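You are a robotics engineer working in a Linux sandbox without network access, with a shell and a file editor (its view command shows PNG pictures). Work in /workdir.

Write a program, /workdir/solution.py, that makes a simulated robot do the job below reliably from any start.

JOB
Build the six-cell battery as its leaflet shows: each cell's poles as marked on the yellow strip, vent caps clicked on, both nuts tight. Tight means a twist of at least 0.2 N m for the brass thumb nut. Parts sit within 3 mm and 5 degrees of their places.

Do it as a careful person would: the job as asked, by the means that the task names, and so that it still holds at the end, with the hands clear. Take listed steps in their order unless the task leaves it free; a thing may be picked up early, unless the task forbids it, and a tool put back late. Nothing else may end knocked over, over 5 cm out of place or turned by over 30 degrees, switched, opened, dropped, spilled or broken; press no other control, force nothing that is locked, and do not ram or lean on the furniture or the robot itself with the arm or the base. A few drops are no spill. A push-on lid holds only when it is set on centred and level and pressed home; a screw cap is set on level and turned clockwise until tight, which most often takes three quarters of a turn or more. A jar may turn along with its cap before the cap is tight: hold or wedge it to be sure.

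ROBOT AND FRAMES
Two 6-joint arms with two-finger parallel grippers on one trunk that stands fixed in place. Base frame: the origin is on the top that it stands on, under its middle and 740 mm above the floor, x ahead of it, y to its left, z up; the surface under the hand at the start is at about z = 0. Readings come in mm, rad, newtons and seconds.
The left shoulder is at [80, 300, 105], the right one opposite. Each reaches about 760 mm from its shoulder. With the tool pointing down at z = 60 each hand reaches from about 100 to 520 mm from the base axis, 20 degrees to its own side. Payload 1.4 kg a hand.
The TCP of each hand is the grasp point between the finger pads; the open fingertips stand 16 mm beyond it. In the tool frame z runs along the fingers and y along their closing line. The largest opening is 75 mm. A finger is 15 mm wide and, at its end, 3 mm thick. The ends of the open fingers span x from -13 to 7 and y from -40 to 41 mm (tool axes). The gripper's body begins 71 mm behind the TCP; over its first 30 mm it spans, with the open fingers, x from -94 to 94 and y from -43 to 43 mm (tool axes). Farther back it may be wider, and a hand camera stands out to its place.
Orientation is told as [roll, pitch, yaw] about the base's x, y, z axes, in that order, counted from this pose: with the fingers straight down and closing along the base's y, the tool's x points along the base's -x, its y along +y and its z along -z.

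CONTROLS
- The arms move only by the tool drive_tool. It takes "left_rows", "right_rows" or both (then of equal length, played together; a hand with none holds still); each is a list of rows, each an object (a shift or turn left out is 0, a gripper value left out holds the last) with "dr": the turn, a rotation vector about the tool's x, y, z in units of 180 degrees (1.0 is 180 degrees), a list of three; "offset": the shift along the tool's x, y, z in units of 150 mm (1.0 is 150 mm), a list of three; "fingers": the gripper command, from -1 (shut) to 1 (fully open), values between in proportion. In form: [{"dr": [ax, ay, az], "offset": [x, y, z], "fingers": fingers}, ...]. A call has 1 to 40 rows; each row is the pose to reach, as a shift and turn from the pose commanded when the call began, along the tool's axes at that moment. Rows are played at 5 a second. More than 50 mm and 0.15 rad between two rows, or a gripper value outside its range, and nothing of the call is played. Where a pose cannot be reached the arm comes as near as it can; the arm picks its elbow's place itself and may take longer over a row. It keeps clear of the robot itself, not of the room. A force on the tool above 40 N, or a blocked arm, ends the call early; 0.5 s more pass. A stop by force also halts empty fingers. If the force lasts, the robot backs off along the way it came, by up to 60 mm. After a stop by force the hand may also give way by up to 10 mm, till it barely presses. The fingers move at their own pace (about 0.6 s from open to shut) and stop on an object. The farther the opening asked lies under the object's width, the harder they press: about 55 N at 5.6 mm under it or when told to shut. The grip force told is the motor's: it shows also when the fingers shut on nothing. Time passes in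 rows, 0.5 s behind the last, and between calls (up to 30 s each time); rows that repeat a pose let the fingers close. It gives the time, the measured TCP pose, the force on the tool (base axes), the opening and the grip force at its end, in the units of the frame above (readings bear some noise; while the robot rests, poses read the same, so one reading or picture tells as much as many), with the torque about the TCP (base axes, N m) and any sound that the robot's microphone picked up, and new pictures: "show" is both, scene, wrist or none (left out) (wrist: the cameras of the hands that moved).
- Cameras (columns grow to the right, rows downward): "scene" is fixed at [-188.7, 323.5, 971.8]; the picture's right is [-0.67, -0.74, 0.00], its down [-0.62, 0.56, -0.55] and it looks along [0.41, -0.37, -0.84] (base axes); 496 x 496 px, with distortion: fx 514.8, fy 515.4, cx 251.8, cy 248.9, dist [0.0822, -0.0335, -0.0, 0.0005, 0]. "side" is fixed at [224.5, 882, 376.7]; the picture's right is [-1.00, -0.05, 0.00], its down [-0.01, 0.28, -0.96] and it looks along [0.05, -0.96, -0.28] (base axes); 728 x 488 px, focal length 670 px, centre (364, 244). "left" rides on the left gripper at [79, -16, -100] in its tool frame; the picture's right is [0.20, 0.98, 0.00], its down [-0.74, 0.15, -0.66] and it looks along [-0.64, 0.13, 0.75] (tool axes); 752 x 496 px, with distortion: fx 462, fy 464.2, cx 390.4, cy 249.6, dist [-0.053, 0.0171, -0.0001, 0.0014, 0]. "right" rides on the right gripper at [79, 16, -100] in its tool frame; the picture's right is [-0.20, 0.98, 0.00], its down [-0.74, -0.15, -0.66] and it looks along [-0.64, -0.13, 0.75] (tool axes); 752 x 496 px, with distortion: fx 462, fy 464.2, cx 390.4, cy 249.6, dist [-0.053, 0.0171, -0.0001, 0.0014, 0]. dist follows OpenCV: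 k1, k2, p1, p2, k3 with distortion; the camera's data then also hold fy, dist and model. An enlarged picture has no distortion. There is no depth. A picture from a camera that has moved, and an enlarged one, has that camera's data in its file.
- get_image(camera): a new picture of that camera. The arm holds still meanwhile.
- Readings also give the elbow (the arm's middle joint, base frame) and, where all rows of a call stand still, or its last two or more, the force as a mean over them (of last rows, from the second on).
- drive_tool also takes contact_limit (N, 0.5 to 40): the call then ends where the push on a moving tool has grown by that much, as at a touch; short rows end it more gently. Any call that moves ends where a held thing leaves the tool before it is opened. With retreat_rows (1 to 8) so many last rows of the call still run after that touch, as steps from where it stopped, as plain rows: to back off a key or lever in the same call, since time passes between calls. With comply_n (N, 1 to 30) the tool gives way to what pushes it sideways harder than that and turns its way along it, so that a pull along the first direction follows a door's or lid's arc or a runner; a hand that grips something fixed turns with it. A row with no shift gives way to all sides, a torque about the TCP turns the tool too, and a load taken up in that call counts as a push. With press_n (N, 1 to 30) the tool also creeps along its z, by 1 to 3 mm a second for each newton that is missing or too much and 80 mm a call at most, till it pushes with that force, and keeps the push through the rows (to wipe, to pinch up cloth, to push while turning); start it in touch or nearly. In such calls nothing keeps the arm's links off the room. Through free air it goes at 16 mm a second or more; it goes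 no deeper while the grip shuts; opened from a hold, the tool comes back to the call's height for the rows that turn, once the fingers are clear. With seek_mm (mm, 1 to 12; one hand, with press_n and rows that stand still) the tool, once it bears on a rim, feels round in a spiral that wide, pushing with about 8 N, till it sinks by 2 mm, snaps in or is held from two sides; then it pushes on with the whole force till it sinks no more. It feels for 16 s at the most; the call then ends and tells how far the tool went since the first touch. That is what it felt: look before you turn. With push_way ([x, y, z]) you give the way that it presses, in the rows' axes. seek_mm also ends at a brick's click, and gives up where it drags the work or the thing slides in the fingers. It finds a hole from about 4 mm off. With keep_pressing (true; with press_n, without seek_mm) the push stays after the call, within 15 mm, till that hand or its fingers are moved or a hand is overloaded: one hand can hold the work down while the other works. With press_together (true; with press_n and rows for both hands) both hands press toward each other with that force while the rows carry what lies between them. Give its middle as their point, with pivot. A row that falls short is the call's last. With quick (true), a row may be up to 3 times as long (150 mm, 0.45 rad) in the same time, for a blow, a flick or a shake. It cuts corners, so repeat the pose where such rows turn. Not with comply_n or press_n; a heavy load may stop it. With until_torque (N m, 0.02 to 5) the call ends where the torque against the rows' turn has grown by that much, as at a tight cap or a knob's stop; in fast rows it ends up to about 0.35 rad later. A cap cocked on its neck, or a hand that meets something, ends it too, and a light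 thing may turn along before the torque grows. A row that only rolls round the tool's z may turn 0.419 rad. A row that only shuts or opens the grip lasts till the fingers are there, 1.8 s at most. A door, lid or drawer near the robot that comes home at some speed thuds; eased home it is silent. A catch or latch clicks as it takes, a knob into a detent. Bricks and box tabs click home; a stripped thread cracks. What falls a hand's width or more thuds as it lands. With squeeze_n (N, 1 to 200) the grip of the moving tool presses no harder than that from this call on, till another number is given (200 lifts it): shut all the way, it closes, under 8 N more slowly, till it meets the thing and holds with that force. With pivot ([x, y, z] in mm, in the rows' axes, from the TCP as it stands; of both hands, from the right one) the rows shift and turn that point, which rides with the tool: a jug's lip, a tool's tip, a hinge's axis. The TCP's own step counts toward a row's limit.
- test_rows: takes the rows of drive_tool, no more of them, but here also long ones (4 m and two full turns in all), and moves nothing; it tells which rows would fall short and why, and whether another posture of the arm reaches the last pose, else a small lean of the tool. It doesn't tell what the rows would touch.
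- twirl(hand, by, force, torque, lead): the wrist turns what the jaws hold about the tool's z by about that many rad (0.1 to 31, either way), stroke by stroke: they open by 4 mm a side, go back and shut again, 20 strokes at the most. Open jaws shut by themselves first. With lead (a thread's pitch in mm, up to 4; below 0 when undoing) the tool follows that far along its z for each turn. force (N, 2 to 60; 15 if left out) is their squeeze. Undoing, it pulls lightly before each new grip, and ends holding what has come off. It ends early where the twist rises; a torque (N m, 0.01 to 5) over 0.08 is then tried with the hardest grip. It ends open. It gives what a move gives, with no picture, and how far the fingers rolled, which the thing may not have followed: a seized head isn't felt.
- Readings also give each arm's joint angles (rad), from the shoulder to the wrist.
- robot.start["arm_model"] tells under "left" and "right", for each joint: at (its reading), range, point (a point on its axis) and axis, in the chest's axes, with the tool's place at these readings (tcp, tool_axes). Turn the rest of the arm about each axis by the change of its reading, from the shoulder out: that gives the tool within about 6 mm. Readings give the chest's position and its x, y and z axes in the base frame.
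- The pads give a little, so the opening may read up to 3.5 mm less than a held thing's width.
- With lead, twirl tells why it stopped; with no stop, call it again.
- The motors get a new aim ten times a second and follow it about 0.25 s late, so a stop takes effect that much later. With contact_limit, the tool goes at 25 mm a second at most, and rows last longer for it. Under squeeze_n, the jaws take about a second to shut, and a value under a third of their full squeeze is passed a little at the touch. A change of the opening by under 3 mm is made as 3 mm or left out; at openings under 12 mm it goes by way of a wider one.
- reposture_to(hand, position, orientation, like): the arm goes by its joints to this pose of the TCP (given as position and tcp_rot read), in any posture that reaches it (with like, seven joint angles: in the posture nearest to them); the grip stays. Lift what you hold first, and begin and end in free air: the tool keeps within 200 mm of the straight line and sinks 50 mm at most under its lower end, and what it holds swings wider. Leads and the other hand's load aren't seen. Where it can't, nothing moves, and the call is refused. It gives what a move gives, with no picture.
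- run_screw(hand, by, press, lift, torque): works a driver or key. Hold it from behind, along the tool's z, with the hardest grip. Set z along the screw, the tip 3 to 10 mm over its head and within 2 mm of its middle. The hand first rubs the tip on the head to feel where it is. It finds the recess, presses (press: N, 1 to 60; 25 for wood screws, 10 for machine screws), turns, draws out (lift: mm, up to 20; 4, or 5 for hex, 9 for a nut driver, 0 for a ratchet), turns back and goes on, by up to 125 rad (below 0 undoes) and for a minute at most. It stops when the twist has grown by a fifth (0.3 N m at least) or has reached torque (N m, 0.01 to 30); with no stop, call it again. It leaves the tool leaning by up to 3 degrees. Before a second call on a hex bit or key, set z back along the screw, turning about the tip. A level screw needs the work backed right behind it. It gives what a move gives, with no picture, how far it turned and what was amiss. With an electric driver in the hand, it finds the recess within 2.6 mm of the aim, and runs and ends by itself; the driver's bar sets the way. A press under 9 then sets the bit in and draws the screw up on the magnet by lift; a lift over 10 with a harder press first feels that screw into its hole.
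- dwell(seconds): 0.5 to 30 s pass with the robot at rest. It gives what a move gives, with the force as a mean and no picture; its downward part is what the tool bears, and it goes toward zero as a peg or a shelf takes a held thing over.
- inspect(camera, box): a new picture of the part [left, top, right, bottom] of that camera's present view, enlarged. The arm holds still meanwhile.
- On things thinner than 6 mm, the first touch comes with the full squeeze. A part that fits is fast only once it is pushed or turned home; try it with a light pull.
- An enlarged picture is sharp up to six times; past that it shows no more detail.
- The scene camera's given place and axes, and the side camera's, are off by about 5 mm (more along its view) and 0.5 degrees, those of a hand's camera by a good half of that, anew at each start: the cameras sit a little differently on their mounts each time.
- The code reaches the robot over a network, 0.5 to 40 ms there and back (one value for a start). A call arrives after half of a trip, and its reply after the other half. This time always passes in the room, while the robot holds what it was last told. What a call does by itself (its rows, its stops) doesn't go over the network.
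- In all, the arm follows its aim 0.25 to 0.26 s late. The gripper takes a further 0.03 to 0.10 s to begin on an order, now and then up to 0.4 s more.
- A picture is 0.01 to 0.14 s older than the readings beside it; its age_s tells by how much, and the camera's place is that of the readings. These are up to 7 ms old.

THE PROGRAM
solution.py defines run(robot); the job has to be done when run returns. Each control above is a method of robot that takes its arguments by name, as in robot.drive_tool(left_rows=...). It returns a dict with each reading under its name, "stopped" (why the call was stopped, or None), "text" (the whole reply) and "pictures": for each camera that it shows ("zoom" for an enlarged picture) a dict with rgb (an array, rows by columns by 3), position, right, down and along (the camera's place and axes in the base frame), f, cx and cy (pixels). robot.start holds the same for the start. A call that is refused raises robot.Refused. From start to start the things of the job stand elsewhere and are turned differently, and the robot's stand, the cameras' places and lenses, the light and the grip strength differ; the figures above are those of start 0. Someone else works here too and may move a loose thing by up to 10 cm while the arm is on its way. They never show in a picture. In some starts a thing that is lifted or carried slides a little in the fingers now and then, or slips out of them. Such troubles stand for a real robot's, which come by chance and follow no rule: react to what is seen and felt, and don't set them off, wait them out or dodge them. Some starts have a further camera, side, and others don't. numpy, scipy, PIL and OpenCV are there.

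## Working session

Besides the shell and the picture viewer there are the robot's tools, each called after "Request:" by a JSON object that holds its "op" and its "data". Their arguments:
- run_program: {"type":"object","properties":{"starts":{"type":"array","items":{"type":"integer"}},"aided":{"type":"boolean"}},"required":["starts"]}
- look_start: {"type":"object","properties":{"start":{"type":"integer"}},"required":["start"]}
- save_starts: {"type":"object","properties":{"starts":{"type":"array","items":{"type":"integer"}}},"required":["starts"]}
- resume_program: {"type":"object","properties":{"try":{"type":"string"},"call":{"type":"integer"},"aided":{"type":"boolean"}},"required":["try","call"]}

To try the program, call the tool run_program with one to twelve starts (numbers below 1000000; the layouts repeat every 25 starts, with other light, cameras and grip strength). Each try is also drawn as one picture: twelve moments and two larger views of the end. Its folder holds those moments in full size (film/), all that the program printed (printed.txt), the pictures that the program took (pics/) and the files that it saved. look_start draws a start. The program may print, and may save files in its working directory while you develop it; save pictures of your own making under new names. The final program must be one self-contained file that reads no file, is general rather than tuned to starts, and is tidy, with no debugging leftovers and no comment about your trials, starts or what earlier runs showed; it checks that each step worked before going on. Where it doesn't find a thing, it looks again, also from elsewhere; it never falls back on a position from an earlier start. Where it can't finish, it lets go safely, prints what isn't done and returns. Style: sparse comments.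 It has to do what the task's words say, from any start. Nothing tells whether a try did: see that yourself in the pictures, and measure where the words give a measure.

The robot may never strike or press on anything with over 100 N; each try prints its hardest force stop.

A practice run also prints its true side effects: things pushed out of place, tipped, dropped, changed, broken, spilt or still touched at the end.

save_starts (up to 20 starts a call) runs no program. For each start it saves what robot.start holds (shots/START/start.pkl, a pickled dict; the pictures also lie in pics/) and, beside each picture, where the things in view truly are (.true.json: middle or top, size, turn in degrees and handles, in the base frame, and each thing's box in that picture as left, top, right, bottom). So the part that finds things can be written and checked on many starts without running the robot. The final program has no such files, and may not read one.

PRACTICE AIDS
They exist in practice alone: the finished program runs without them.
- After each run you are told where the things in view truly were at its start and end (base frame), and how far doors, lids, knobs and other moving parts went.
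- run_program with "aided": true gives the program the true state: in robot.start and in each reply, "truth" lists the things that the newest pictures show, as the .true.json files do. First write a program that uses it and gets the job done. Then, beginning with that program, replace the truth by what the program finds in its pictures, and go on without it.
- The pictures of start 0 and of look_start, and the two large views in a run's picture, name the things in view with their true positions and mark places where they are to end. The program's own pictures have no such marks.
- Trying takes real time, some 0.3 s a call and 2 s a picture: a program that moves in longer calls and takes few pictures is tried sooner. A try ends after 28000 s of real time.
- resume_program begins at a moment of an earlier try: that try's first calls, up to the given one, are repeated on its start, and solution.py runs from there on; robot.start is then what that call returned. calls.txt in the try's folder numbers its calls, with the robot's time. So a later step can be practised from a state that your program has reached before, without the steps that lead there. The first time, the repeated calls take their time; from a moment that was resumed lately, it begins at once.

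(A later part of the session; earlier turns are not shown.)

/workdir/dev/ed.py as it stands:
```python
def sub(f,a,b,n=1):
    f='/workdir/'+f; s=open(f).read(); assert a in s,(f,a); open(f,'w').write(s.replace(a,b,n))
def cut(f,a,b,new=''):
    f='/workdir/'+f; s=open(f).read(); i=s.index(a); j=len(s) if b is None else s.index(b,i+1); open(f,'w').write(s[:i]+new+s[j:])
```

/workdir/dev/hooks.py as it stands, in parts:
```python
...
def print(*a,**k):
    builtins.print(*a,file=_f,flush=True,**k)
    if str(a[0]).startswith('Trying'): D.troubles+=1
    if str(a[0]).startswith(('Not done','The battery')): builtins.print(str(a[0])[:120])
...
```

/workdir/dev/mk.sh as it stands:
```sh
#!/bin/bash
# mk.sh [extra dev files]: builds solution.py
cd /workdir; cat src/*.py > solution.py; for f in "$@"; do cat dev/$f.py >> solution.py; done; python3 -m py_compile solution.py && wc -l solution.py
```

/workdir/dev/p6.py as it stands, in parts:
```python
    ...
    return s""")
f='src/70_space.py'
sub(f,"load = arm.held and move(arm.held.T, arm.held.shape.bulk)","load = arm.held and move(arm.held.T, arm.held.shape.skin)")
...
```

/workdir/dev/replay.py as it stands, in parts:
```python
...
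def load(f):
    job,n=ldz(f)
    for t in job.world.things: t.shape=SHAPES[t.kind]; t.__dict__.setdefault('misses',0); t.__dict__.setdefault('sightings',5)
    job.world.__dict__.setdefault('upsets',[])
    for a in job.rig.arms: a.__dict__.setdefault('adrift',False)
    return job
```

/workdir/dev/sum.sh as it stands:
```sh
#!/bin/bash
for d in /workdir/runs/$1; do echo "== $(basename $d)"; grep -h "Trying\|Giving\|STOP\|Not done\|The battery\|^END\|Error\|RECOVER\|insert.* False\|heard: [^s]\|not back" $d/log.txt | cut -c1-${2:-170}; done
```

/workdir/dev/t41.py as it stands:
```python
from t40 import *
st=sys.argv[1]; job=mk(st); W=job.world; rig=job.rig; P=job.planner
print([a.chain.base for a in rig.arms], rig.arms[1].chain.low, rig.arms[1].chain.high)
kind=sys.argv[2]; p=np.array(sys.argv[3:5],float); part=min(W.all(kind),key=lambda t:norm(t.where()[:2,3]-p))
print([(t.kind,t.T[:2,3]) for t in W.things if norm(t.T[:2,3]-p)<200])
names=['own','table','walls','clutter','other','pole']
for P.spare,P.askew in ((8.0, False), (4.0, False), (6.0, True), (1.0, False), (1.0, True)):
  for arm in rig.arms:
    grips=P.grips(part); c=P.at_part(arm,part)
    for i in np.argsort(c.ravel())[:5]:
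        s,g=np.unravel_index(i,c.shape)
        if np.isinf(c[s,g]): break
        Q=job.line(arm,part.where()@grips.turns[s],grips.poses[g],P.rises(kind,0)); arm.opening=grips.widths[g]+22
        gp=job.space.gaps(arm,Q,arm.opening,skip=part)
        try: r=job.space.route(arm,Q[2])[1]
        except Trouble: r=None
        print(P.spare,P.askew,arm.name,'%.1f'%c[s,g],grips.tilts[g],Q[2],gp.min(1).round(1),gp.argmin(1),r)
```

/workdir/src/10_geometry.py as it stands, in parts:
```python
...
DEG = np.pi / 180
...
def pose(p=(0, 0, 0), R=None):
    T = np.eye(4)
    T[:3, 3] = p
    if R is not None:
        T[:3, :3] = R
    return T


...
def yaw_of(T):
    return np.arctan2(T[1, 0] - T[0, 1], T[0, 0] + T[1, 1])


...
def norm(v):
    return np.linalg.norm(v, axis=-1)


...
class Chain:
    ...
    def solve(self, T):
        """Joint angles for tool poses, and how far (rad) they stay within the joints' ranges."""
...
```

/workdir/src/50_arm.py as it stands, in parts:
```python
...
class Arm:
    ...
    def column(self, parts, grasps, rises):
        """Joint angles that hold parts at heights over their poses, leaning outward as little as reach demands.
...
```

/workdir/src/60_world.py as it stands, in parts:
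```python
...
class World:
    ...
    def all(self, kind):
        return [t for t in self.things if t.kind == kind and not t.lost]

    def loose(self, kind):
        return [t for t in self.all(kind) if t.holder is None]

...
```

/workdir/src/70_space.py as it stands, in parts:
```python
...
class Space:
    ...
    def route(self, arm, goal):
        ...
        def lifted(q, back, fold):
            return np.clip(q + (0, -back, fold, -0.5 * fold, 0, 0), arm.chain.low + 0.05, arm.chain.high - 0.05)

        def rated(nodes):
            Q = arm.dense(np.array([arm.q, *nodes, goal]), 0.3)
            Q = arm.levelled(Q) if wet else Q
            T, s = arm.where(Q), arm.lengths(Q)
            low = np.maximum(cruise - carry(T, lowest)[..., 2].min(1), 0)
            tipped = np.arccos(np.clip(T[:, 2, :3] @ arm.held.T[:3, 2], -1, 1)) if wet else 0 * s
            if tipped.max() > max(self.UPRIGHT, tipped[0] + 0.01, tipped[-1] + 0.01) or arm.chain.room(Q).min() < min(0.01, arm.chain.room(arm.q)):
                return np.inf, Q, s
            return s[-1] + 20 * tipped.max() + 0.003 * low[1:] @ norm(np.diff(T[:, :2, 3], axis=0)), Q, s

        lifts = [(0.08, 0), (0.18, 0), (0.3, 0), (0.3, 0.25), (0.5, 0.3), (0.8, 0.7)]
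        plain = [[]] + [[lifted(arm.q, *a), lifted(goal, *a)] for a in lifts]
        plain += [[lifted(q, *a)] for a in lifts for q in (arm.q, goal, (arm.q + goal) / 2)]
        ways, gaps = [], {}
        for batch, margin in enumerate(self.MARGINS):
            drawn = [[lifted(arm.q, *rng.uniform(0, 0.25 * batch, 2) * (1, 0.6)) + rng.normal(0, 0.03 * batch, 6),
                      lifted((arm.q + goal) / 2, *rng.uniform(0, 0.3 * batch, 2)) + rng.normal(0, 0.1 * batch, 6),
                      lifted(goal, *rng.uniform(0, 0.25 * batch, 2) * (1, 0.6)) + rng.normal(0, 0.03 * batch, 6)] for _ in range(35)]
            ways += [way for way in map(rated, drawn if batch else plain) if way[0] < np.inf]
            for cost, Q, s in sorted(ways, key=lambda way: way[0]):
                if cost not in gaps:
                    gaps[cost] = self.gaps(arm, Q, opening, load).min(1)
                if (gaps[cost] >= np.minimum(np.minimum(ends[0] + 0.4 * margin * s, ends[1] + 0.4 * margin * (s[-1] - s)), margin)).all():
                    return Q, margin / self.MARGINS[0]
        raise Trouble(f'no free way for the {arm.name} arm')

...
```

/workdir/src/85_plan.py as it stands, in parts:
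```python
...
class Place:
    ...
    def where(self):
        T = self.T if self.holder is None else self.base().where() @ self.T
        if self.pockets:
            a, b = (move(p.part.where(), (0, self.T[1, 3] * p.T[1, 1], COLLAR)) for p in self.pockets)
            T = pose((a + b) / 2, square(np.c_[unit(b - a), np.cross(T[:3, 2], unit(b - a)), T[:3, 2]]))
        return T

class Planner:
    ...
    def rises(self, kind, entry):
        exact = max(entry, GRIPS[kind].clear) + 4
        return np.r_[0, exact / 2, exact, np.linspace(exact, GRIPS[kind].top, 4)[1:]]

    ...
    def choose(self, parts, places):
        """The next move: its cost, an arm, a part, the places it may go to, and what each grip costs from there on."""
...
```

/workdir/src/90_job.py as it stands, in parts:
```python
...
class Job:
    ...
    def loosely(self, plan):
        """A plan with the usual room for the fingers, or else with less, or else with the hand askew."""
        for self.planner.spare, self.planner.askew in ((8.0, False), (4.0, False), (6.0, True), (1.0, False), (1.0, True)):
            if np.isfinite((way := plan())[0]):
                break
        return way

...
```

View /workdir/runs/033_start12/pics/000_scene.png

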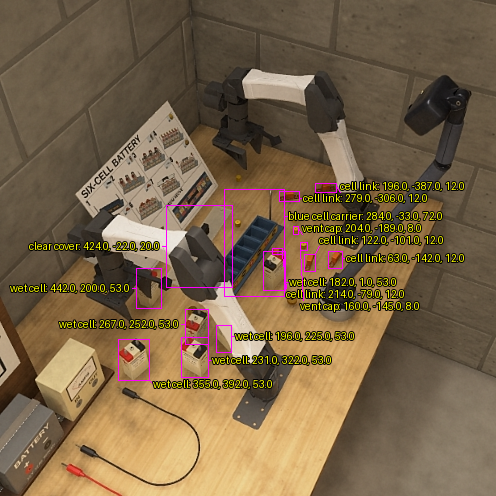

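View /workdir/runs/033_start12/pics/000_side.png

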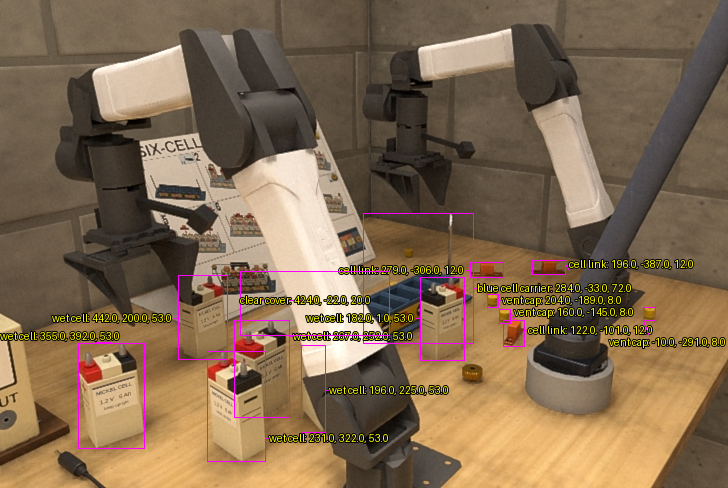

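```bash
cd /workdir; export OMP_NUM_THREADS=1; cat > dev/p7.py <<'E'
from ed import *
f='src/70_space.py'
sub(f,"""        def rated(nodes):""","""        def raised(q, mm):
            up, room = arm.solve(pose(mm * Z) @ arm.where(q))
            return up if room > 0.03 and abs(up - q).max() < 0.8 else q

        def rated(nodes):""")
sub(f,"""        ways, gaps = [], {}
""","""        for a, b in ((raised(arm.q, mm), raised(goal, mm)) for mm in (35, 80)):
            plain += [[a, lifted(a, *lift), lifted(b, *lift), b] for lift in ((0, 0), (0.15, 0), (0.3, 0.25))]
        ways, gaps = [], {}
""")
sub(f,"""            for cost, Q, s in sorted(ways, key=lambda way: way[0]):
                if cost not in gaps:
                    gaps[cost] = self.gaps(arm, Q, opening, load).min(1)
                if (gaps[cost] >=""","""            for _, Q, s in sorted(ways, key=lambda way: way[0]):
                if id(Q) not in gaps:
                    gaps[id(Q)] = self.gaps(arm, Q, opening, load).min(1)
                if (gaps[id(Q)] >=""")
E
cd dev; python3 p7.py; python3 t41.py 20 link 173 -319 | head -6; python3 t40.py 20 23; cat > t42.py <<'E'
from replay import *
for f in sys.argv[1:]:
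    job=load(f); job.planner.__dict__.setdefault('askew',False); P=job.planner
    places=next(l for ps in job.steps if (l:=[p for p in ps if not p.part]))
    t=time.time(); cost,arm,part,targets,later=job.loosely(lambda:P.choose(job.world.loose(places[0].kind),places))
    print(f,time.time()-t,cost,part and np.isfinite(cost) and (arm.name,part.kind,part.T[:3,3],[(p.name,p.where()[:3,3]) for p in targets]),P.spare,P.askew)
E
python3 t42.py ../runs/032_start105/job0424.pkl ../runs/032_start106/job0492.pkl; grep -h "ADVANCE\|^END" ../runs/032_start104/log.txt | tail -3
```

```text
[array([ 60., 300., 105.]), array([  60., -300.,  105.])] [-2.58 -1.54  0.03 -1.54 -1.54 -2.06] [3.02 2.06 3.05 1.54 1.54 2.06]
[('link', array([ 178., -181.])), ('link', array([  90., -450.])), ('link', array([ 173., -319.]))]
8.0 False right 0.7 0 [-0.35 -0.44  2.49  1.09 -0.   -0.48] [11.2 15.  19.  18.7 20.6 22.7] [0 0 0 0 0 0] 1.0
8.0 False right 0.7 -15 [-0.45 -0.16  2.37  1.17  0.09 -0.36] [12.2 22.6 24.2 28.3 31.  29.4] [1 0 0 0 0 0] 1.0
8.0 False right 0.7 10 [-0.23 -0.63  2.56  1.07 -0.1  -0.58] [10.6 11.2  9.2  9.  11.7 16.1] [0 0 0 0 0 0] 1.0
8.0 False right 1.4 -30 [-0.51  0.12  2.26  1.26  0.15 -0.27] [12.4 22.9 32.4 31.9 32.7 30. ] [1 1 0 0 0 0] 1.0
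== 20 missing {'cap': 3, 'nut': 2} floor [-999. -564.] [744. 574.] carrier [(array([ 340., -102.]), -87)]
  stroke left 155  stroke right 170
== 23 missing {'cap': 3, 'nut': 2} floor [-999. -664.] [774. 494.] carrier [(array([ 336., -168.]), -83)]
  3.2s cost 9.5 right link [ 174. -292.] -> a free spot [120. -40.] w 24.0 tilt -15 spare 8.0  
  stroke right 155  stroke right 170
../runs/032_start105/job0424.pkl 0.8141944408416748 inf False 1.0 True
../runs/032_start106/job0492.pkl 2.85850191116333 9.942726378758511 ('right', 'cover', array([ 458.6 , -312.34,   -0.01]), [('the cover', array([ 353.42, -277.81,  123.8 ]))]) 8.0 False
ADVANCE 948 t=1712 cpu=240 done 20 things 22
ADVANCE 1079 t=1856 cpu=242 done 20 things 22
END 1096 1884.6 real 2425
```

```bash
cd /workdir/dev; export OMP_NUM_THREADS=1; grep -n "found cap\|forget cap" ../runs/032_start105/log.txt | tail -8; cat > t43.py <<'E'
from replay import *
job=load(sys.argv[1]); P=job.planner; W=job.world
kind=sys.argv[2]; p=np.array(sys.argv[3:5],float); part=min(W.all(kind),key=lambda t:norm(t.where()[:2,3]-p))
print([(t.kind,t.where()[:3,3],round(yaw_of(t.where())/DEG)) for t in W.things if norm(t.where()[:2,3]-p)<300],W.floor.lo,W.floor.hi)
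names=['own','table','walls','clutter','other','pole']
for askew in (False,True):
  P.askew=askew
  for arm in job.rig.arms:
    grips=P.grips(part); rises=P.rises(kind,0); out=[]
    for s,S in enumerate(grips.turns):
        for g,G in enumerate(grips.poses):
            T=part.where()@S; q,room=arm.solve(T@G)
            if room<0: continue
            Q,le=arm.column(T[None],G[None],rises); gp=job.space.gaps(arm,Q[0],grips.widths[g]+4,None,part); k=gp.min(0).argmin()
            out.append((gp.min(),arm.name,askew,s,grips.tilts[g],round(float(room),2),q,(le[0]/DEG).round(),gp.min(1).round(1),names[k] if k<6 else k))
    for o in sorted(out,key=lambda o:-o[0])[:4]: print(*o)
E
python3 t43.py ../runs/032_start105/job0424.pkl cap 631 -168; ls ../runs/032_start105 | grep "v04[0-9]" | head -40
```

```text
13:   found cap [ 599. -228.] z 8 up [0. 0. 1.] 0.85 call 12
14:   found cap [ 287. -261.] z 8 up [-0.  0.  1.] 0.88 call 12
15:   found cap [ 496. -315.] z 8 up [0. 0. 1.] 0.88 call 12
19:   found cap [140. -76.] z 8 up [0. 0. 1.] 0.85 call 14
20:   found cap [ 140. -286.] z 8 up [0. 0. 1.] 0.89 call 14
28:   found cap [ 269. -134.] z 8 up [ 0. -0.  1.] 0.88 call 23
244:   forget cap [ 598.27 -227.6    -0.01]
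245:   found cap [ 628. -171.] z 8 up [-0. -0.  1.] 0.86 call 359
[('leaflet', array([538.3 ,  57.71,   0.02]), 0), ('cell', array([ 369.22, -116.93,    8.08]), 91), ('cell', array([367.51, -33.77,   7.97]), 91), ('cover', array([468.37, -35.57,   0.01]), 88), ('link', array([ 506.2 , -234.37,   -0.01]), 16), ('link', array([ 598.74, -320.34,    0.01]), 68), ('cap', array([ 369.27, -117.09,   98.78]), 61), ('cap', array([367.44, -33.6 ,  99.06]), 1), ('cap', array([368.5 , -75.48,  98.06]), -29), ('cell', array([368.45, -75.79,   8.06]), -89), ('cap', array([ 628.87, -169.92,   -0.01]), 0), ('nut', array([ 358.48, -226.06,    0.  ]), 0)] [-999. -444.] [744. 894.]
-23.373347183199286 right False 2 43 0.39 [0.12 0.99 0.87 0.77 0.56 0.8 ] [0. 0. 0. 0. 0. 0.] [-23.4 -22.1 -19.  -16.  -14.  -10.2] 6
-28.040161910418846 right False 1 43 0.97 [0.19 0.8  1.26 0.35 0.21 0.27] [0. 0. 0. 0. 0. 0.] [-28.  -28.  -27.1 -24.  -24.  -24. ] 6
-29.593990400581134 right False 2 39 0.22 [0.13 1.07 0.7  0.91 0.51 0.81] [0. 0. 0. 0. 2. 3.] [-29.6 -25.7 -25.1 -20.2 -14.8 -12.9] 6
-31.79496036937445 right False 1 39 0.74 [0.19 0.86 1.12 0.5  0.19 0.28] [0. 0. 0. 0. 0. 0.] [-31.8 -31.6 -31.6 -26.6 -24.  -24. ] 6
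-9.691593366810906 right True 1 43 0.59 [0.07 0.95 1.02 0.54 0.59 0.1 ] [0. 0. 0. 0. 0. 0.] [-9.7 -9.7 -9.7 -9.7 -9.7 -9.7] 6
-9.810964424824562 right True 1 39 0.33 [0.08 1.04 0.81 0.73 0.58 0.15] [0. 0. 0. 0. 0. 0.] [-9.8 -9.8 -9.8 -9.8 -9.8 -9.8] 6
-10.0 right True 9 -30 0.49 [ 0.02  0.98  1.04  0.68  0.5  -1.57] [0. 0. 0. 0. 0. 0.] [-10. -10. -10.  -2.  -2.  -2.] clutter
-10.0 right True 10 0 0.2 [ 0.12  1.08  0.68  0.98  0.14 -1.18] [0. 0. 0. 0. 2. 3.] [-10.  -10.  -10.  -10.  -10.   -6.4] clutter
v0400.jpg
v0402.jpg
v0404.jpg
v0406.jpg
v0408.jpg
v0410.jpg
v0412.jpg
v0414.jpg
v0416.jpg
v0418.jpg
v0420.jpg
v0422.jpg
v0424.jpg
v0426.jpg
```

```bash
cd /workdir; dev/mk.sh hooks r_job; rm -rf bak/src_e; cp -r src bak/src_e; df -h /workdir | tail -1; du -sh runs
```

```text
2556 solution.py
/dev/vda        252G  4.7G   77G   6% /
3.2G	runs
```

Request:
{"op": "run_program", "data": {"starts": [108,109,110,111,113,114]}}

```text
start 108: the program ran to its end; ended at 1563 s after 952 calls; force stops 0; side effects: none; picture: runs/034_start108/film.png
truly, at the start (base frame, mm): blue cell carrier middle [346.0, 17.0, 72.0], turned 97.0 degrees; wet cell middle [30.0, 133.0, 53.0], turned -73.0 degrees; wet cell middle [491.0, 327.0, 53.0], turned -153.0 degrees; wet cell middle [214.0, 417.0, 53.0], turned -162.0 degrees; wet cell middle [232.0, 84.0, 53.0], turned -86.0 degrees; wet cell middle [308.0, 383.0, 53.0], turned 29.0 degrees; wet cell middle [231.0, 223.0, 53.0], turned -64.0 degrees; cell link middle [308.0, -311.0, 12.0], turned 115.0 degrees; cell link middle [464.0, -313.0, 12.0], turned -137.0 degrees; cell link middle [258.0, -41.0, 12.0], turned -74.0 degrees; cell link middle [159.0, -63.0, 12.0], turned -125.0 degrees;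 cell link middle [354.0, -260.0, 12.0], turned 92.0 degrees; clear cover middle [475.0, 31.0, 20.0], turned -87.0 degrees; vent cap middle [207.0, -80.0, 8.0], turned -174.0 degrees; vent cap middle [463.0, -383.0, 8.0], turned -93.0 degrees; vent cap middle [371.0, -203.0, 8.0], turned -81.0 degrees
truly, at the end (base frame, mm): blue cell carrier middle [346.0, 17.0, 72.0], turned 97.0 degrees; wet cell middle [353.0, -45.0, 60.0], turned -83.0 degrees; wet cell middle [349.0, -3.0, 60.0], turned 97.0 degrees; wet cell middle [338.0, 80.0, 60.0], turned 97.0 degrees; wet cell middle [343.0, 38.0, 60.0], turned -83.0 degrees; wet cell middle [359.0, -87.0, 61.0], turned 97.0 degrees; wet cell middle [333.0, 121.0, 60.0], turned -83.0 degrees; cell link middle [318.0, 98.0, 112.0], turned -83.0 degrees; cell link middle [328.0, 15.0, 112.0], turned -82.0 degrees; cell link middle [368.0, -22.0, 112.0], turned -84.0 degrees; cell link middle [338.0, -68.0, 113.0], turned -82.0 degrees; cell link middle [357.0, 61.0, 112.0], turned 97.0 degrees; clear cover middle [347.0, 19.0, 144.0], turned -83.0 degrees; vent cap middle [338.0, 80.0, 106.0], turned -51.0 degrees; vent cap middle [333.0, 121.0, 106.0], turned 5.0 degrees; vent cap middle [343.0, 38.0, 106.0], turned -163.0 degrees
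The battery is built.

start 109: the program ran to its end; ended at 1773 s after 921 calls; force stops 0; side effects: none; picture: runs/034_start109/film.png
truly, at the start (base frame, mm): blue cell carrier middle [360.0, -271.0, 72.0], turned 84.0 degrees; wet cell middle [322.0, 119.0, 53.0], turned 32.0 degrees; wet cell middle [139.0, -164.0, 53.0], turned -56.0 degrees; wet cell middle [269.0, 5.0, 53.0], turned -105.0 degrees; wet cell middle [186.0, 116.0, 53.0], turned 157.0 degrees; wet cell middle [513.0, 8.0, 53.0], turned -127.0 degrees; wet cell middle [419.0, -56.0, 53.0], turned 91.0 degrees; cell link middle [230.0, -537.0, 12.0], turned -69.0 degrees; cell link middle [295.0, -487.0, 12.0], turned -21.0 degrees; cell link middle [448.0, -686.0, 12.0], turned -100.0 degrees; cell link middle [356.0, -537.0, 12.0], turned -180.0 degrees; cell link middle [458.0, -494.0, 12.0], turned 129.0 degrees; clear cover middle [471.0, -280.0, 20.0], turned -90.0 degrees; vent cap middle [214.0, -431.0, 8.0], turned -39.0 degrees; vent cap middle [273.0, -535.0, 8.0], turned -103.0 degrees; vent cap middle [378.0, -665.0, 8.0], turned 22.0 degrees
truly, at the end (base frame, mm): blue cell carrier middle [360.0, -271.0, 72.0], turned 84.0 degrees; wet cell middle [353.0, -333.0, 60.0], turned -97.0 degrees; wet cell middle [371.0, -167.0, 61.0], turned -97.0 degrees; wet cell middle [348.0, -375.0, 60.0], turned 83.0 degrees; wet cell middle [367.0, -208.0, 60.0], turned 83.0 degrees; wet cell middle [363.0, -250.0, 60.0], turned -96.0 degrees; wet cell middle [358.0, -292.0, 60.0], turned 83.0 degrees; cell link middle [351.0, -186.0, 112.0], turned 84.0 degrees; cell link middle [333.0, -352.0, 112.0], turned -97.0 degrees; cell link middle [373.0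, -314.0, 112.0], turned 84.0 degrees; cell link middle [342.0, -268.0, 112.0], turned -97.0 degrees; cell link middle [382.0, -231.0, 112.0], turned -95.0 degrees; clear cover middle [361.0, -271.0, 144.0], turned -96.0 degrees; vent cap middle [367.0, -208.0, 106.0], turned 46.0 degrees; vent cap middle [348.0, -375.0, 106.0], turned -113.0 degrees; vent cap middle [353.0, -333.0, 106.0], turned 106.0 degrees
The battery is built.

start 110: the program ran to its end; ended at 516 s after 289 calls; force stops 0; side effects: none; picture: runs/034_start110/film.png
truly, at the start (base frame, mm): blue cell carrier middle [345.0, -23.0, 72.0], turned -90.0 degrees; wet cell middle [41.0, 137.0, 53.0], turned -130.0 degrees; wet cell middle [160.0, -16.0, 53.0], turned -58.0 degrees; wet cell middle [239.0, 5.0, 53.0], turned -126.0 degrees; wet cell middle [544.0, 210.0, 53.0], turned -135.0 degrees; wet cell middle [300.0, 334.0, 53.0], turned 84.0 degrees; wet cell middle [399.0, 397.0, 53.0], turned -142.0 degrees; cell link middle [400.0, -389.0, 12.0], turned 54.0 degrees; cell link middle [245.0, -302.0, 12.0], turned -168.0 degrees; cell link middle [339.0, -221.0, 12.0], turned 143.0 degrees; cell link middle [586.0, -357.0, 12.0], turned -59.0 degrees; cell link middle [403.0, -298.0, 12.0], turned -178.0 degrees; clear cover middle [434.0, -28.0, 20.0], turned -90.0 degrees; vent cap middle [394.0, -226.0, 8.0], turned 100.0 degrees; vent cap middle [349.0, -362.0, 8.0], turned 148.0 degrees; vent cap middle [264.0, -145.0, 8.0], turned -57.0 degrees
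truly, at the end (base frame, mm): blue cell carrier middle [345.0, -22.0, 72.0], turned -90.0 degrees; wet cell middle [345.0, 83.0, 61.0], turned -90.0 degrees; wet cell middle [345.0, -85.0, 61.0], turned -90.0 degrees; wet cell middle [345.0, -1.0, 61.0], turned -90.0 degrees; wet cell middle [100.0, 0.0, 16.0], turned 52.0 degrees; wet cell middle [345.0, -128.0, 61.0], turned 90.0 degrees; wet cell middle [345.0, 41.0, 61.0], turned 90.0 degrees; cell link middle [400.0, -389.0, 12.0], turned 54.0 degrees; cell link middle [245.0, -302.0, 12.0], turned -168.0 degrees; cell link middle [339.0, -221.0, 12.0], turned 143.0 degrees; cell link middle [586.0, -357.0, 12.0], turned -59.0 degrees; cell link middle [403.0, -298.0, 12.0], turned -178.0 degrees; clear cover middle [434.0, -28.0, 20.0], turned -90.0 degrees; vent cap middle [394.0, -226.0, 8.0], turned 100.0 degrees; vent cap middle [172.0, -413.0, 8.0], turned -127.0 degrees; vent cap middle [349.0, -362.0, 8.0], turned 148.0 degrees
SystemError('too long')

start 111: the program ran to its end; ended at 1629 s after 939 calls; force stops 0; side effects: none; picture: runs/034_start111/film.png
truly, at the start (base frame, mm): blue cell carrier middle [369.0, -54.0, 72.0], turned -89.0 degrees; wet cell middle [116.0, 48.0, 53.0], turned 92.0 degrees; wet cell middle [309.0, 194.0, 53.0], turned 177.0 degrees; wet cell middle [243.0, -102.0, 53.0], turned 149.0 degrees; wet cell middle [91.0, 135.0, 53.0], turned -110.0 degrees; wet cell middle [242.0, 87.0, 53.0], turned -45.0 degrees; wet cell middle [572.0, 264.0, 53.0], turned -167.0 degrees; cell link middle [413.0, -380.0, 12.0], turned 112.0 degrees; cell link middle [457.0, -374.0, 12.0], turned 95.0 degrees; cell link middle [247.0, -33.0,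 12.0], turned 9.0 degrees; cell link middle [178.0, -232.0, 12.0], turned -16.0 degrees; cell link middle [171.0, -107.0, 12.0], turned -96.0 degrees; clear cover middle [488.0, -93.0, 20.0], turned 92.0 degrees; vent cap middle [419.0, -450.0, 8.0], turned -47.0 degrees; vent cap middle [459.0, -293.0, 8.0], turned 109.0 degrees; vent cap middle [553.0, -438.0, 8.0], turned 95.0 degrees
truly, at the end (base frame, mm): blue cell carrier middle [369.0, -54.0, 72.0], turned -89.0 degrees; wet cell middle [368.0, 9.0, 60.0], turned 90.0 degrees; wet cell middle [370.0, -116.0, 60.0], turned -89.0 degrees; wet cell middle [368.0, -33.0, 60.0], turned -89.0 degrees; wet cell middle [370.0, -159.0, 60.0], turned 91.0 degrees; wet cell middle [367.0, 51.0, 61.0], turned -89.0 degrees; wet cell middle [369.0, -75.0, 60.0], turned 91.0 degrees; cell link middle [385.0, -53.0, 112.0], turned -89.0 degrees; cell link middle [388.0, -138.0, 112.0], turned -90.0 degrees; cell link middle [385.0, 30.0, 113.0], turned 90.0 degrees; cell link middle [350.0, -11.0, 112.0], turned 90.0 degrees; cell link middle [352.0, -95.0, 112.0], turned -88.0 degrees; clear cover middle [369.0, -53.0, 144.0], turned 90.0 degrees; vent cap middle [369.0, -75.0, 106.0], turned 91.0 degrees; vent cap middle [370.0, -159.0, 106.0], turned 43.0 degrees; vent cap middle [368.0, -33.0, 106.0], turned 50.0 degrees
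The battery is built.

start 113: the program ran to its end; ended at 996 s after 520 calls; force stops 0; side effects: none; picture: runs/034_start113/film.png
truly, at the start (base frame, mm): blue cell carrier middle [308.0, -144.0, 72.0], turned -92.0 degrees; wet cell middle [233.0, 122.0, 53.0], turned 38.0 degrees; wet cell middle [59.0, 138.0, 53.0], turned -104.0 degrees; wet cell middle [95.0, -75.0, 53.0], turned -118.0 degrees; wet cell middle [237.0, 53.0, 53.0], turned 76.0 degrees; wet cell middle [407.0, 144.0, 53.0], turned 68.0 degrees; wet cell middle [497.0, 198.0, 53.0], turned 63.0 degrees; cell link middle [152.0, -476.0, 12.0], turned 110.0 degrees; cell link middle [455.0, -438.0, 12.0], turned -87.0 degrees; cell link middle [460.0, -543.0, 12.0], turned 26.0 degrees; cell link middle [229.0, -411.0, 12.0], turned 7.0 degrees; cell link middle [91.0, -174.0, 12.0], turned 29.0 degrees; clear cover middle [484.0, -188.0, 20.0], turned -91.0 degrees; vent cap middle [134.0, -303.0, 8.0], turned 27.0 degrees; vent cap middle [380.0, -284.0, 8.0], turned 31.0 degrees; vent cap middle [428.0, -253.0, 8.0], turned 139.0 degrees
truly, at the end (base frame, mm): blue cell carrier middle [308.0, -144.0, 72.0], turned -92.0 degrees; wet cell middle [310.0, -123.0, 61.0], turned -92.0 degrees; wet cell middle [308.0, -165.0, 61.0], turned 88.0 degrees; wet cell middle [312.0, -39.0, 61.0], turned -92.0 degrees; wet cell middle [307.0, -206.0, 61.0], turned -92.0 degrees; wet cell middle [310.0, -80.0, 61.0], turned 88.0 degrees; wet cell middle [305.0, -248.0, 61.0], turned 88.0 degrees; cell link middle [152.0, -476.0, 12.0], turned 110.0 degrees; cell link middle [455.0, -438.0, 12.0], turned -87.0 degrees; cell link middle [460.0, -543.0, 12.0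], turned 26.0 degrees; cell link middle [229.0, -411.0, 12.0], turned 7.0 degrees; cell link middle [91.0, -174.0, 12.0], turned 29.0 degrees; clear cover middle [484.0, -188.0, 20.0], turned -91.0 degrees; vent cap middle [134.0, -303.0, 8.0], turned 27.0 degrees; vent cap middle [305.0, -248.0, 106.0], turned 5.0 degrees; vent cap middle [310.0, -80.0, 106.0], turned 48.0 degrees
SystemError('too long')

start 114: the program ran to its end; ended at 641 s after 398 calls; force stops 0; side effects: none; picture: runs/034_start114/film.png
truly, at the start (base frame, mm): blue cell carrier middle [346.0, -60.0, 72.0], turned -102.0 degrees; wet cell middle [227.0, -18.0, 53.0], turned 169.0 degrees; wet cell middle [140.0, -9.0, 53.0], turned 123.0 degrees; wet cell middle [436.0, 256.0, 53.0], turned 150.0 degrees; wet cell middle [571.0, 250.0, 53.0], turned -34.0 degrees; wet cell middle [308.0, 161.0, 53.0], turned -109.0 degrees; wet cell middle [77.0, 99.0, 53.0], turned 123.0 degrees; cell link middle [79.0, -115.0, 12.0], turned -47.0 degrees; cell link middle [470.0, -421.0, 12.0], turned -12.0 degrees; cell link middle [385.0, -279.0, 12.0], turned -148.0 degrees; cell link middle [542.0, -388.0, 12.0], turned 57.0 degrees; cell link middle [165.0, -439.0, 12.0], turned -130.0 degrees; clear cover middle [479.0, -47.0, 20.0], turned -90.0 degrees; vent cap middle [187.0, -157.0, 8.0], turned 141.0 degrees; vent cap middle [462.0, -324.0, 8.0], turned -24.0 degrees; vent cap middle [130.0, -338.0, 8.0], turned -160.0 degrees
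truly, at the end (base frame, mm): blue cell carrier middle [346.0, -60.0, 72.0], turned -102.0 degrees; wet cell middle [332.0, -122.0, 61.0], turned -102.0 degrees; wet cell middle [323.0, -163.0, 61.0], turned 78.0 degrees; wet cell middle [359.0, 1.0, 61.0], turned 78.0 degrees; wet cell middle [368.0, 42.0, 61.0], turned -103.0 degrees; wet cell middle [350.0, -40.0, 61.0], turned -102.0 degrees; wet cell middle [341.0, -81.0, 61.0], turned 78.0 degrees; cell link middle [79.0, -115.0, 12.0], turned -47.0 degrees; cell link middle [470.0, -421.0, 12.0], turned -12.0 degrees; cell link middle [385.0, -279.0, 12.0], turned -148.0 degrees; cell link middle [542.0, -388.0, 12.0], turned 57.0 degrees; cell link middle [165.0, -439.0, 12.0], turned -130.0 degrees; clear cover middle [479.0, -47.0, 20.0], turned -90.0 degrees; vent cap middle [350.0, -40.0, 106.0], turned -140.0 degrees; vent cap middle [359.0, 1.0, 106.0], turned 24.0 degrees; vent cap middle [130.0, -338.0, 8.0], turned -160.0 degrees
Giving up: the right arm fell short of its aim
Not done: vent cap 1 is not in place; link 1-2 is not in place; link 3-4 is not in place; link 5-6 is not in place; link
```

```bash
cd /workdir; dev/sum.sh '034*' 200
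```

```text
== 034_start108
   STOP 125 stopped in row 6 (left hand): the held thing left the tool; the commanded pose is now the measured one
Trying again: the left arm was stopped: stopped in row 6 (left hand): the held thing left the tool; the commanded pose is now the measured one
RECOVER 125 213.0 [('left', array([237.,  91., 193.]), 0.0)]
Trying again: the cap is not under the hand
RECOVER 236 394.2 [('left', array([208., -77.,  40.]), 37.6)]
  insert 387-394 0.4s vent cap 6 False off [1.11 4.04 1.04 0.  ] rel [-0.93 -0.6   4.04] F [0.9 2.5 8.7] q [ 1.07  0.75  0.81  1.26 -0.44 -0.89]
The battery is built.
END 952 1563.4 real 2169
== 034_start109
Trying again: the fingers did not get round the cell
RECOVER 179 530.2 [('right', array([511.,  14.,  89.]), 73.8)]
The battery is built.
END 921 1772.8 real 2365
== 034_start110
   STOP 40 stopped in row 5 (right hand): the held thing left the tool; the commanded pose is now the measured one
Trying again: the right arm was stopped: stopped in row 5 (right hand): the held thing left the tool; the commanded pose is now the measured one
RECOVER 40 69.1 [('right', array([179., -17., 183.]), 0.0)]
   STOP 170 stopped in row 6 (left hand): the held thing left the tool; the commanded pose is now the measured one
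Trying again: the left arm was stopped: stopped in row 6 (left hand): the held thing left the tool; the commanded pose is now the measured one
RECOVER 170 275.4 [('left', array([558., 211., 160.]), 0.0)]
Trying again: no free way for the right arm
RECOVER 244 410.3 []
Trying again: no free way for the right arm
RECOVER 244 410.3 []
Trying again: the right arm fell short of its aim
RECOVER 250 435.9 [('right', array([121.,  -2.,  45.]), 73.8)]
Trying again: the right arm fell short of its aim
RECOVER 256 451.6 [('right', array([120.,  -2.,  74.]), 59.7)]
Trying again: the right arm fell short of its aim
RECOVER 262 467.3 [('right', array([119.,   1.,  72.]), 59.7)]
Trying again: the right arm fell short of its aim
RECOVER 270 482.2 [('right', array([120.,   1.,  56.]), 73.8)]
Trying again: the right arm fell short of its aim
RECOVER 279 498.9 [('right', array([120.,  -1.,  50.]), 73.8)]
Trying again: the right arm fell short of its aim
RECOVER 287 514.2 [('right', array([121.,  -2.,  55.]), 73.8)]
    if D.n>D.most or D.troubles>D.patience: raise SystemError('too long')
SystemError: too long
END 289 516.2 real 695
== 034_start111
Trying again: no free way for the left arm
RECOVER 61 170.6 [('left', array([374., 184., 164.]), 51.7)]
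The battery is built.
END 939 1628.5 real 2327
== 034_start113
   STOP 37 stopped in row 5 (right hand): the held thing left the tool; the commanded pose is now the measured one
Trying again: the right arm was stopped: stopped in row 5 (right hand): the held thing left the tool; the commanded pose is now the measured one
RECOVER 37 70.2 [('right', array([ 93., -74., 175.]), 0.0)]
   STOP 184 stopped in row 17 (left hand): the held thing left the tool; the commanded pose is now the measured one
   SOUND 184 heard: thud
Trying again: the left arm was stopped: stopped in row 17 (left hand): the held thing left the tool; the commanded pose is now the measured one
RECOVER 184 318.1 [('left', array([122.,  11., 179.]), 0.0)]
Trying again: the cap was not seen well
RECOVER 441 760.0 [('left', array([ 270., -145.,   92.]), 37.8)]
Trying again: the cap was not seen well
RECOVER 453 793.3 [('left', array([ 270., -143.,   89.]), 37.8)]
Trying again: the cap was not seen well
RECOVER 465 822.1 [('left', array([ 270., -145.,   91.]), 37.8)]
Trying again: the cap was not seen well
RECOVER 477 854.9 [('left', array([ 270., -144.,   87.]), 37.8)]
Trying again: the cap was not seen well
RECOVER 489 895.1 [('left', array([ 271., -146.,   86.]), 37.8)]
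Trying again: the cap was not seen well
RECOVER 501 932.4 [('left', array([ 271., -147.,   94.]), 37.8)]
Trying again: the cap was not seen well
RECOVER 513 970.3 [('left', array([ 272., -144.,   88.]), 37.8)]
Trying again: the cap does not lie as it did
RECOVER 518 992.9 [('right', array([ 144., -140.,   96.]), 37.8)]
    if D.n>D.most or D.troubles>D.patience: raise SystemError('too long')
SystemError: too long
END 520 995.6 real 1318
== 034_start114
   STOP 343 stopped in row 21 (right hand): the arm was blocked (arm near the robot's body); the commanded pose is now the measured one
Trying again: the right arm was stopped: stopped in row 21 (right hand): the arm was blocked (arm near the robot's body); the commanded pose is now the measured one
RECOVER 343 493.1 [('right', array([ 156., -321.,   55.]), 41.5)]
Trying again: the fingers did not get round the cap
RECOVER 356 512.3 [('right', array([ 147., -323.,   28.]), 41.1)]
Trying again: the right arm fell short of its aim
RECOVER 359 518.3 [('right', array([ 150., -322.,   73.]), 41.5)]
Trying again: no cap can be brought to its place
RECOVER 366 537.5 [('right', array([ 194., -424.,  219.]), 41.5)]
Trying again: the right arm fell short of its aim
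RECOVER 377 580.2 [('right', array([ 154., -323.,   54.]), 41.5)]
Trying again: the right arm fell short of its aim
RECOVER 380 588.4 [('right', array([ 148., -324.,   73.]), 41.5)]
Trying again: the right arm fell short of its aim
RECOVER 383 601.5 [('right', array([ 150., -324.,   58.]), 41.5)]
Trying again: the right arm fell short of its aim
RECOVER 386 611.1 [('right', array([ 150., -323.,   60.]), 41.5)]
Trying again: the right arm fell short of its aim
RECOVER 389 622.3 [('right', array([ 154., -325.,   57.]), 41.5)]
Giving up: the right arm fell short of its aim
RECOVER 392 630.4 [('right', array([ 147., -322.,   73.]), 41.5)]
Not done: vent cap 1 is not in place; link 1-2 is not in place; link 3-4 is not in place; link 5-6 is not in place; link 2-3 is not in place; link 4-5 is not in place; the cover is not in place; thumb
END 398 641.3 real 810
```

```bash
cd /workdir; cat dev/r_self.py; ls runs; grep -n "RECOVER\|choose\|Trying\|route\|settle" runs/034_start114/log.txt | sed -n '/RECOVER 343/,$p' | head -30; sed -n '338,362p' runs/034_start114/calls.txt | cut -c1-260
```

```text
import re
def run(robot):
    rig=Rig(robot); rig.wake(); arm=rig.arms[1]; rng=np.random.default_rng(5); out=[]
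    print(arm.chain.low,arm.chain.high,rig.arms[0].chain.low,rig.arms[0].chain.high)
    for slew in (0,-0.9,-1.7,0.9,1.5,2.0):
        q0=np.r_[slew,-0.45,1.85,1.2,0,0]
        rig.glide(arm,[q0]); n=0
        while n<170:
            if slew>1 and n%2:
                q=rng.uniform((slew-.2,-0.7,1.2,0,-1.3,-2),(min(slew+.7,2.5),0.6,2.6,1.55,1.3,2))
            else:
                q=rng.uniform((slew-.4,-1.1,2.1,0.3,-1.2,-2),(slew+.4,0.1,2.95,1.55,1.2,2))
            T=arm.chain.tool(q)
            if arm.chain.room(q)<.02 or not -10<T[2,3]<200 or T[2,2]>-.4: continue
            g=rig.space.gaps(arm,q,40.)[0]
            if min(g[0],g[4],g[5])>5: continue
            mid=np.r_[q[0],q0[1:4],q[4:]]
            Q=np.vstack([np.linspace(arm.aimed,mid,9)[1:],np.linspace(mid,q,33)[1:]]); n+=1
            try: r=robot.test_rows(right_rows=arm.rows(Q))
            except robot.Refused as e: print('ref',e); continue
            out.append((Q,r['text']))
    pickle.dump((out,robot.start['arm_model'],robot.start['chest position'],[a.aimed for a in rig.arms]),open('self.pkl','wb'))
    # resync test
    rig.glide(arm,[np.r_[0,-0.45,1.85,1.2,0,0]]); rig.glide(arm,[np.r_[0,0.1,1.5,1.2,0,0]])
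    for k in range(3):
        r=robot.dwell(seconds=.5); arm.read(r); print('before',arm.aimed.round(3)*1000,arm.q.round(3)*1000,r['time_s'])
        r=robot.reposture_to(hand='right',position=r['right_position'],orientation=r['right_tcp_rot'],like=r['right_joint angles']); arm.aimed=arm.q.copy(); arm.read(r)
        print('after',arm.q.round(3)*1000,r['time_s'],r['stopped'],[l for l in r['text'].split('\n') if not l.startswith(('left_','right_','chest','time'))])
        for s in (1,-1):
            rig.glide(arm,[arm.q+s*0.2*np.ones(6)],free=False); print('   lead',((arm.aimed-arm.q)*1000).round())
003_start6
004_start6
005_start6
006_start0
006_start17
006_start19
007_start0
007_start10
008_start0
008_start1
008_start10
008_start11
008_start2
008_start3
008_start4
008_start5
008_start6
008_start7
008_start8
008_start9
009_start4
010_start0
010_start12
010_start5
011_start0
011_start1
011_start2
011_start3
011_start4
011_start5
011_start6
011_start7
012_start0
012_start4
013_start0
013_start4
014_start4
015_start4
016_start4
017_start4
018_start4
019_start4
020_start4
021_start4
022_start4
023_start0
023_start1
023_start2
023_start3
024_start0
025_start1
026_start1
027_start0
028_start0
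029_start2
030_start2
031_start2
032_start104
032_start105
032_start106
032_start107
033_start12
034_start108
034_start109
034_start110
034_start111
034_start113
034_start114
252:RECOVER 343 493.1 [('right', array([ 156., -321.,   55.]), 41.5)]
255:  choose 345-345 0.3s none
256:  choose 345-345 0.3s none
257:  choose 345-345 0.5s none
258:  choose 345-345 0.3s none
259:  choose 345-345 0.6s cost 26.9 right cap at [ 144. -323.] -> ['vent cap 1']
260:  route 345-345 1.0s margin 5
263:   settle 349 0 [-1.1  0.   0.7  0.   0.5 -0.1] -> [-1.1  0.   0.7  0.   0.5 -0.1] True
264:   settle 350 6 [ 0.9 -0.4 -7.6 -0.2 -0.6 -0.3] -> [ 2.7 -1.6 -8.  -1.2 -1.9  6.6] False
265:Trying again: the fingers did not get round the cap
266:RECOVER 356 512.3 [('right', array([ 147., -323.,   28.]), 41.1)]
269:  choose 358-358 0.4s none
270:  choose 358-358 0.3s none
271:  choose 358-358 0.5s none
272:  choose 358-358 0.3s none
273:  choose 358-358 0.7s cost 31.6 right cap at [ 143. -324.] -> ['vent cap 1']
274:Trying again: the right arm fell short of its aim
275:RECOVER 359 518.3 [('right', array([ 150., -322.,   73.]), 41.5)]
278:  route 361-361 0.7s margin 10
279:  route 361-361 0.7s margin 10
283:  choose 363-363 0.3s none
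284:  choose 363-363 0.3s none
285:  choose 363-363 0.6s none
286:  choose 363-363 0.4s none
287:  choose 363-363 0.4s none
290:Trying again: no cap can be brought to its place
291:RECOVER 366 537.5 [('right', array([ 194., -424.,  219.]), 41.5)]
300:  choose 375-375 0.3s none
301:  choose 375-375 0.4s none
302:  choose 375-375 0.7s none
338 481.3 s drive_tool
339 482.2 s drive_tool
340 483.7 s drive_tool
341 483.7 s get_image
342 485.7 s drive_tool
343 493.1 s drive_tool
344 496.3 s drive_tool
345 496.3 s get_image
346 503.3 s drive_tool
347 503.3 s get_image
348 505.3 s drive_tool
349 505.3 s get_image
350 506.7 s drive_tool
351 507.6 s drive_tool
352 508.6 s drive_tool
353 509.5 s drive_tool
354 510.4 s drive_tool
355 511.4 s drive_tool
356 512.3 s drive_tool
357 514.5 s drive_tool
358 514.5 s get_image
359 518.3 s drive_tool
360 522.9 s drive_tool
361 522.9 s get_image
362 530.4 s drive_tool
```

```bash
cd /workdir; sed -n '/ADVANCE 4[0-9][0-9]/,$p' runs/034_start113/log.txt | cut -c1-170 | sed -n '1,70p'
```

```text
ADVANCE 429 t=723 cpu=133 done 11 things 24
  choose 429-429 1.0s none
  choose 429-429 0.9s none
  choose 429-429 1.7s none
  choose 429-429 10.0s cost 21.0 left cap at [ 266. -145.] -> [('a free spot', 212.0, 52.0, 20)]
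  route 430-430 1.1s margin 13
   look 433 W car!96 cel=75 cel=70 cel=58 cel!83 cel=74 cap!0 cap!0
   look 435 W car!87 cel=75 cel=71 cel=62 cel!0 cel=73 cap!0 cap!0 lin!30
   look 437 W car!86 cel=71 cel=71 cel=60 cel!0 cel=73 cap!0 cap!0 lin!50
   look 439 W car!92 cel=69 cel=73 cel=58 cel!83 cel=70 cap!0 cap!0 lin!90
   look 441 W car!89 cel=75 cel=71 cel=55 cel!0 cel=76 cap!0 cap!0 lin!49
Trying again: the cap was not seen well
RECOVER 441 760.0 [('left', array([ 270., -145.,   92.]), 37.8)]
   look 443 W car=75 cel=85 cel=83 cel=81 cel=57 cel=70 cel=74
ADVANCE 443 t=764 cpu=155 done 11 things 24
  choose 443-443 1.2s none
  choose 443-443 1.2s none
  choose 443-443 1.5s none
  choose 443-443 11.3s cost 22.1 left cap at [ 267. -145.] -> [('a free spot', 162.0, 52.0, 20)]
  route 443-443 0.4s margin 13
   look 445 W car!90 cel=76 cel=75 cel=63 cel!83 cel=76 cap!0 cap!0 lin=54
   look 447 W car!89 cel=70 cel=72 cel=56 cel!0 cel=74 cap!0 cap!0 lin!83
   look 449 W car!91 cel=75 cel=72 cel=56 cel!0 cel=72 cap!0 lin!40
   look 451 W car!87 cel=76 cel=73 cel=59 cel!0 cel=73 cap!0 cap!0 lin!39
   look 453 W car!90 cel=74 cel=74 cel=61 cel!0 cel=75 cap!0 lin!50
Trying again: the cap was not seen well
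RECOVER 453 793.3 [('left', array([ 270., -143.,   89.]), 37.8)]
   look 455 W car=70 cel=87 cel=84 cel=82 cel=72 cel=62 cel=75
ADVANCE 455 t=797 cpu=178 done 11 things 24
  choose 455-455 1.1s none
  choose 455-455 1.2s none
  choose 455-455 1.5s none
  choose 455-455 7.0s cost 22.8 left cap at [ 267. -145.] -> [('a free spot', 162.0, 52.0, 20)]
  route 455-455 0.5s margin 13
   look 457 W car=59 cel=71 cel=73 cel=56 cel!0 cel=74 cap!0 cap!0 lin!83
   look 459 W car!85 cel=66 cel=73 cel=58 cel!0 cel=71 cap!0 cap!0 lin!19
   look 461 W car!66 cel=64 cel=71 cel=55 cel!80 cel=74 cap!0 cap!0 lin=87
   look 463 W car!70 cel=76 cel=72 cel=61 cel!0 cel=71 cap!0 cap!0 lin!30
   look 465 W car!74 cel=65 cel=72 cel=57 cel!0 cel=76 cap!0 cap!0 lin!43
Trying again: the cap was not seen well
RECOVER 465 822.1 [('left', array([ 270., -145.,   91.]), 37.8)]
   look 467 W car=70 cel=87 cel=85 cel=81 cel=57 cel=74 cel=66
ADVANCE 467 t=826 cpu=197 done 11 things 24
  choose 467-467 1.1s none
  choose 467-467 1.1s none
  choose 467-467 1.6s none
  choose 467-467 10.9s cost 25.1 left cap at [ 267. -145.] -> [('a free spot', 162.0, 52.0, 20)]
  route 467-467 0.4s margin 13
   look 469 W car!78 cel=69 cel=74 cel=58 cel!0 cel=74 cap!0 cap!0 lin!29
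   look 471 W car!85 cel=68 cel=73 cel=56 cel=74 cel!0 cap!0 cap!0 lin!32
   look 473 W car!74 cel=67 cel=69 cel=56 cel!0 cel=75 cap!0 cap!0 lin!33
   look 475 W car!77 cel=68 cel=74 cel=56 cel!0 cel=71 cap!0 cap!0 lin!30
   look 477 W car!73 cel=66 cel=74 cel=57 cel!0 cel=70 cap!0 cap!0 lin!29
Trying again: the cap was not seen well
RECOVER 477 854.9 [('left', array([ 270., -144.,   87.]), 37.8)]
   look 479 W car=78 cel=85 cel=86 cel=80 cel=54 cel=71 cel=73 lin!20
ADVANCE 479 t=859 cpu=221 done 11 things 24
  choose 479-479 1.3s none
  choose 479-479 1.2s none
  choose 479-479 1.8s none
  choose 479-479 15.8s cost 27.7 left cap at [ 267. -145.] -> [('a free spot', 162.0, 52.0, 20)]
  route 479-479 0.5s margin 13
   look 481 W car!77 cel=66 cel=72 cel=57 cel!0 cel=72 cap!0 cap!0 lin!97
   look 483 W car!76 cel=68 cel=71 cel=55 cel=70 cel!0 cap!0 lin!10
   look 485 W car!92 cel=70 cel=75 cel=57 cel!0 cel=73 cap!0 cap!0 lin!27
   look 487 W car!75 cel=68 cel=69 cel=54 cel!0 cel=71 cap!0 cap!0 lin!22
   look 489 W car!92 cel=68 cel=69 cel=58 cel!0 cel=71 cap!0 cap!0 lin!30
Trying again: the cap was not seen well
RECOVER 489 895.1 [('left', array([ 271., -146.,   86.]), 37.8)]
   look 491 W car=80 cel=85 cel=84 cel=80 cel=60 cel=71 cel=75
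```

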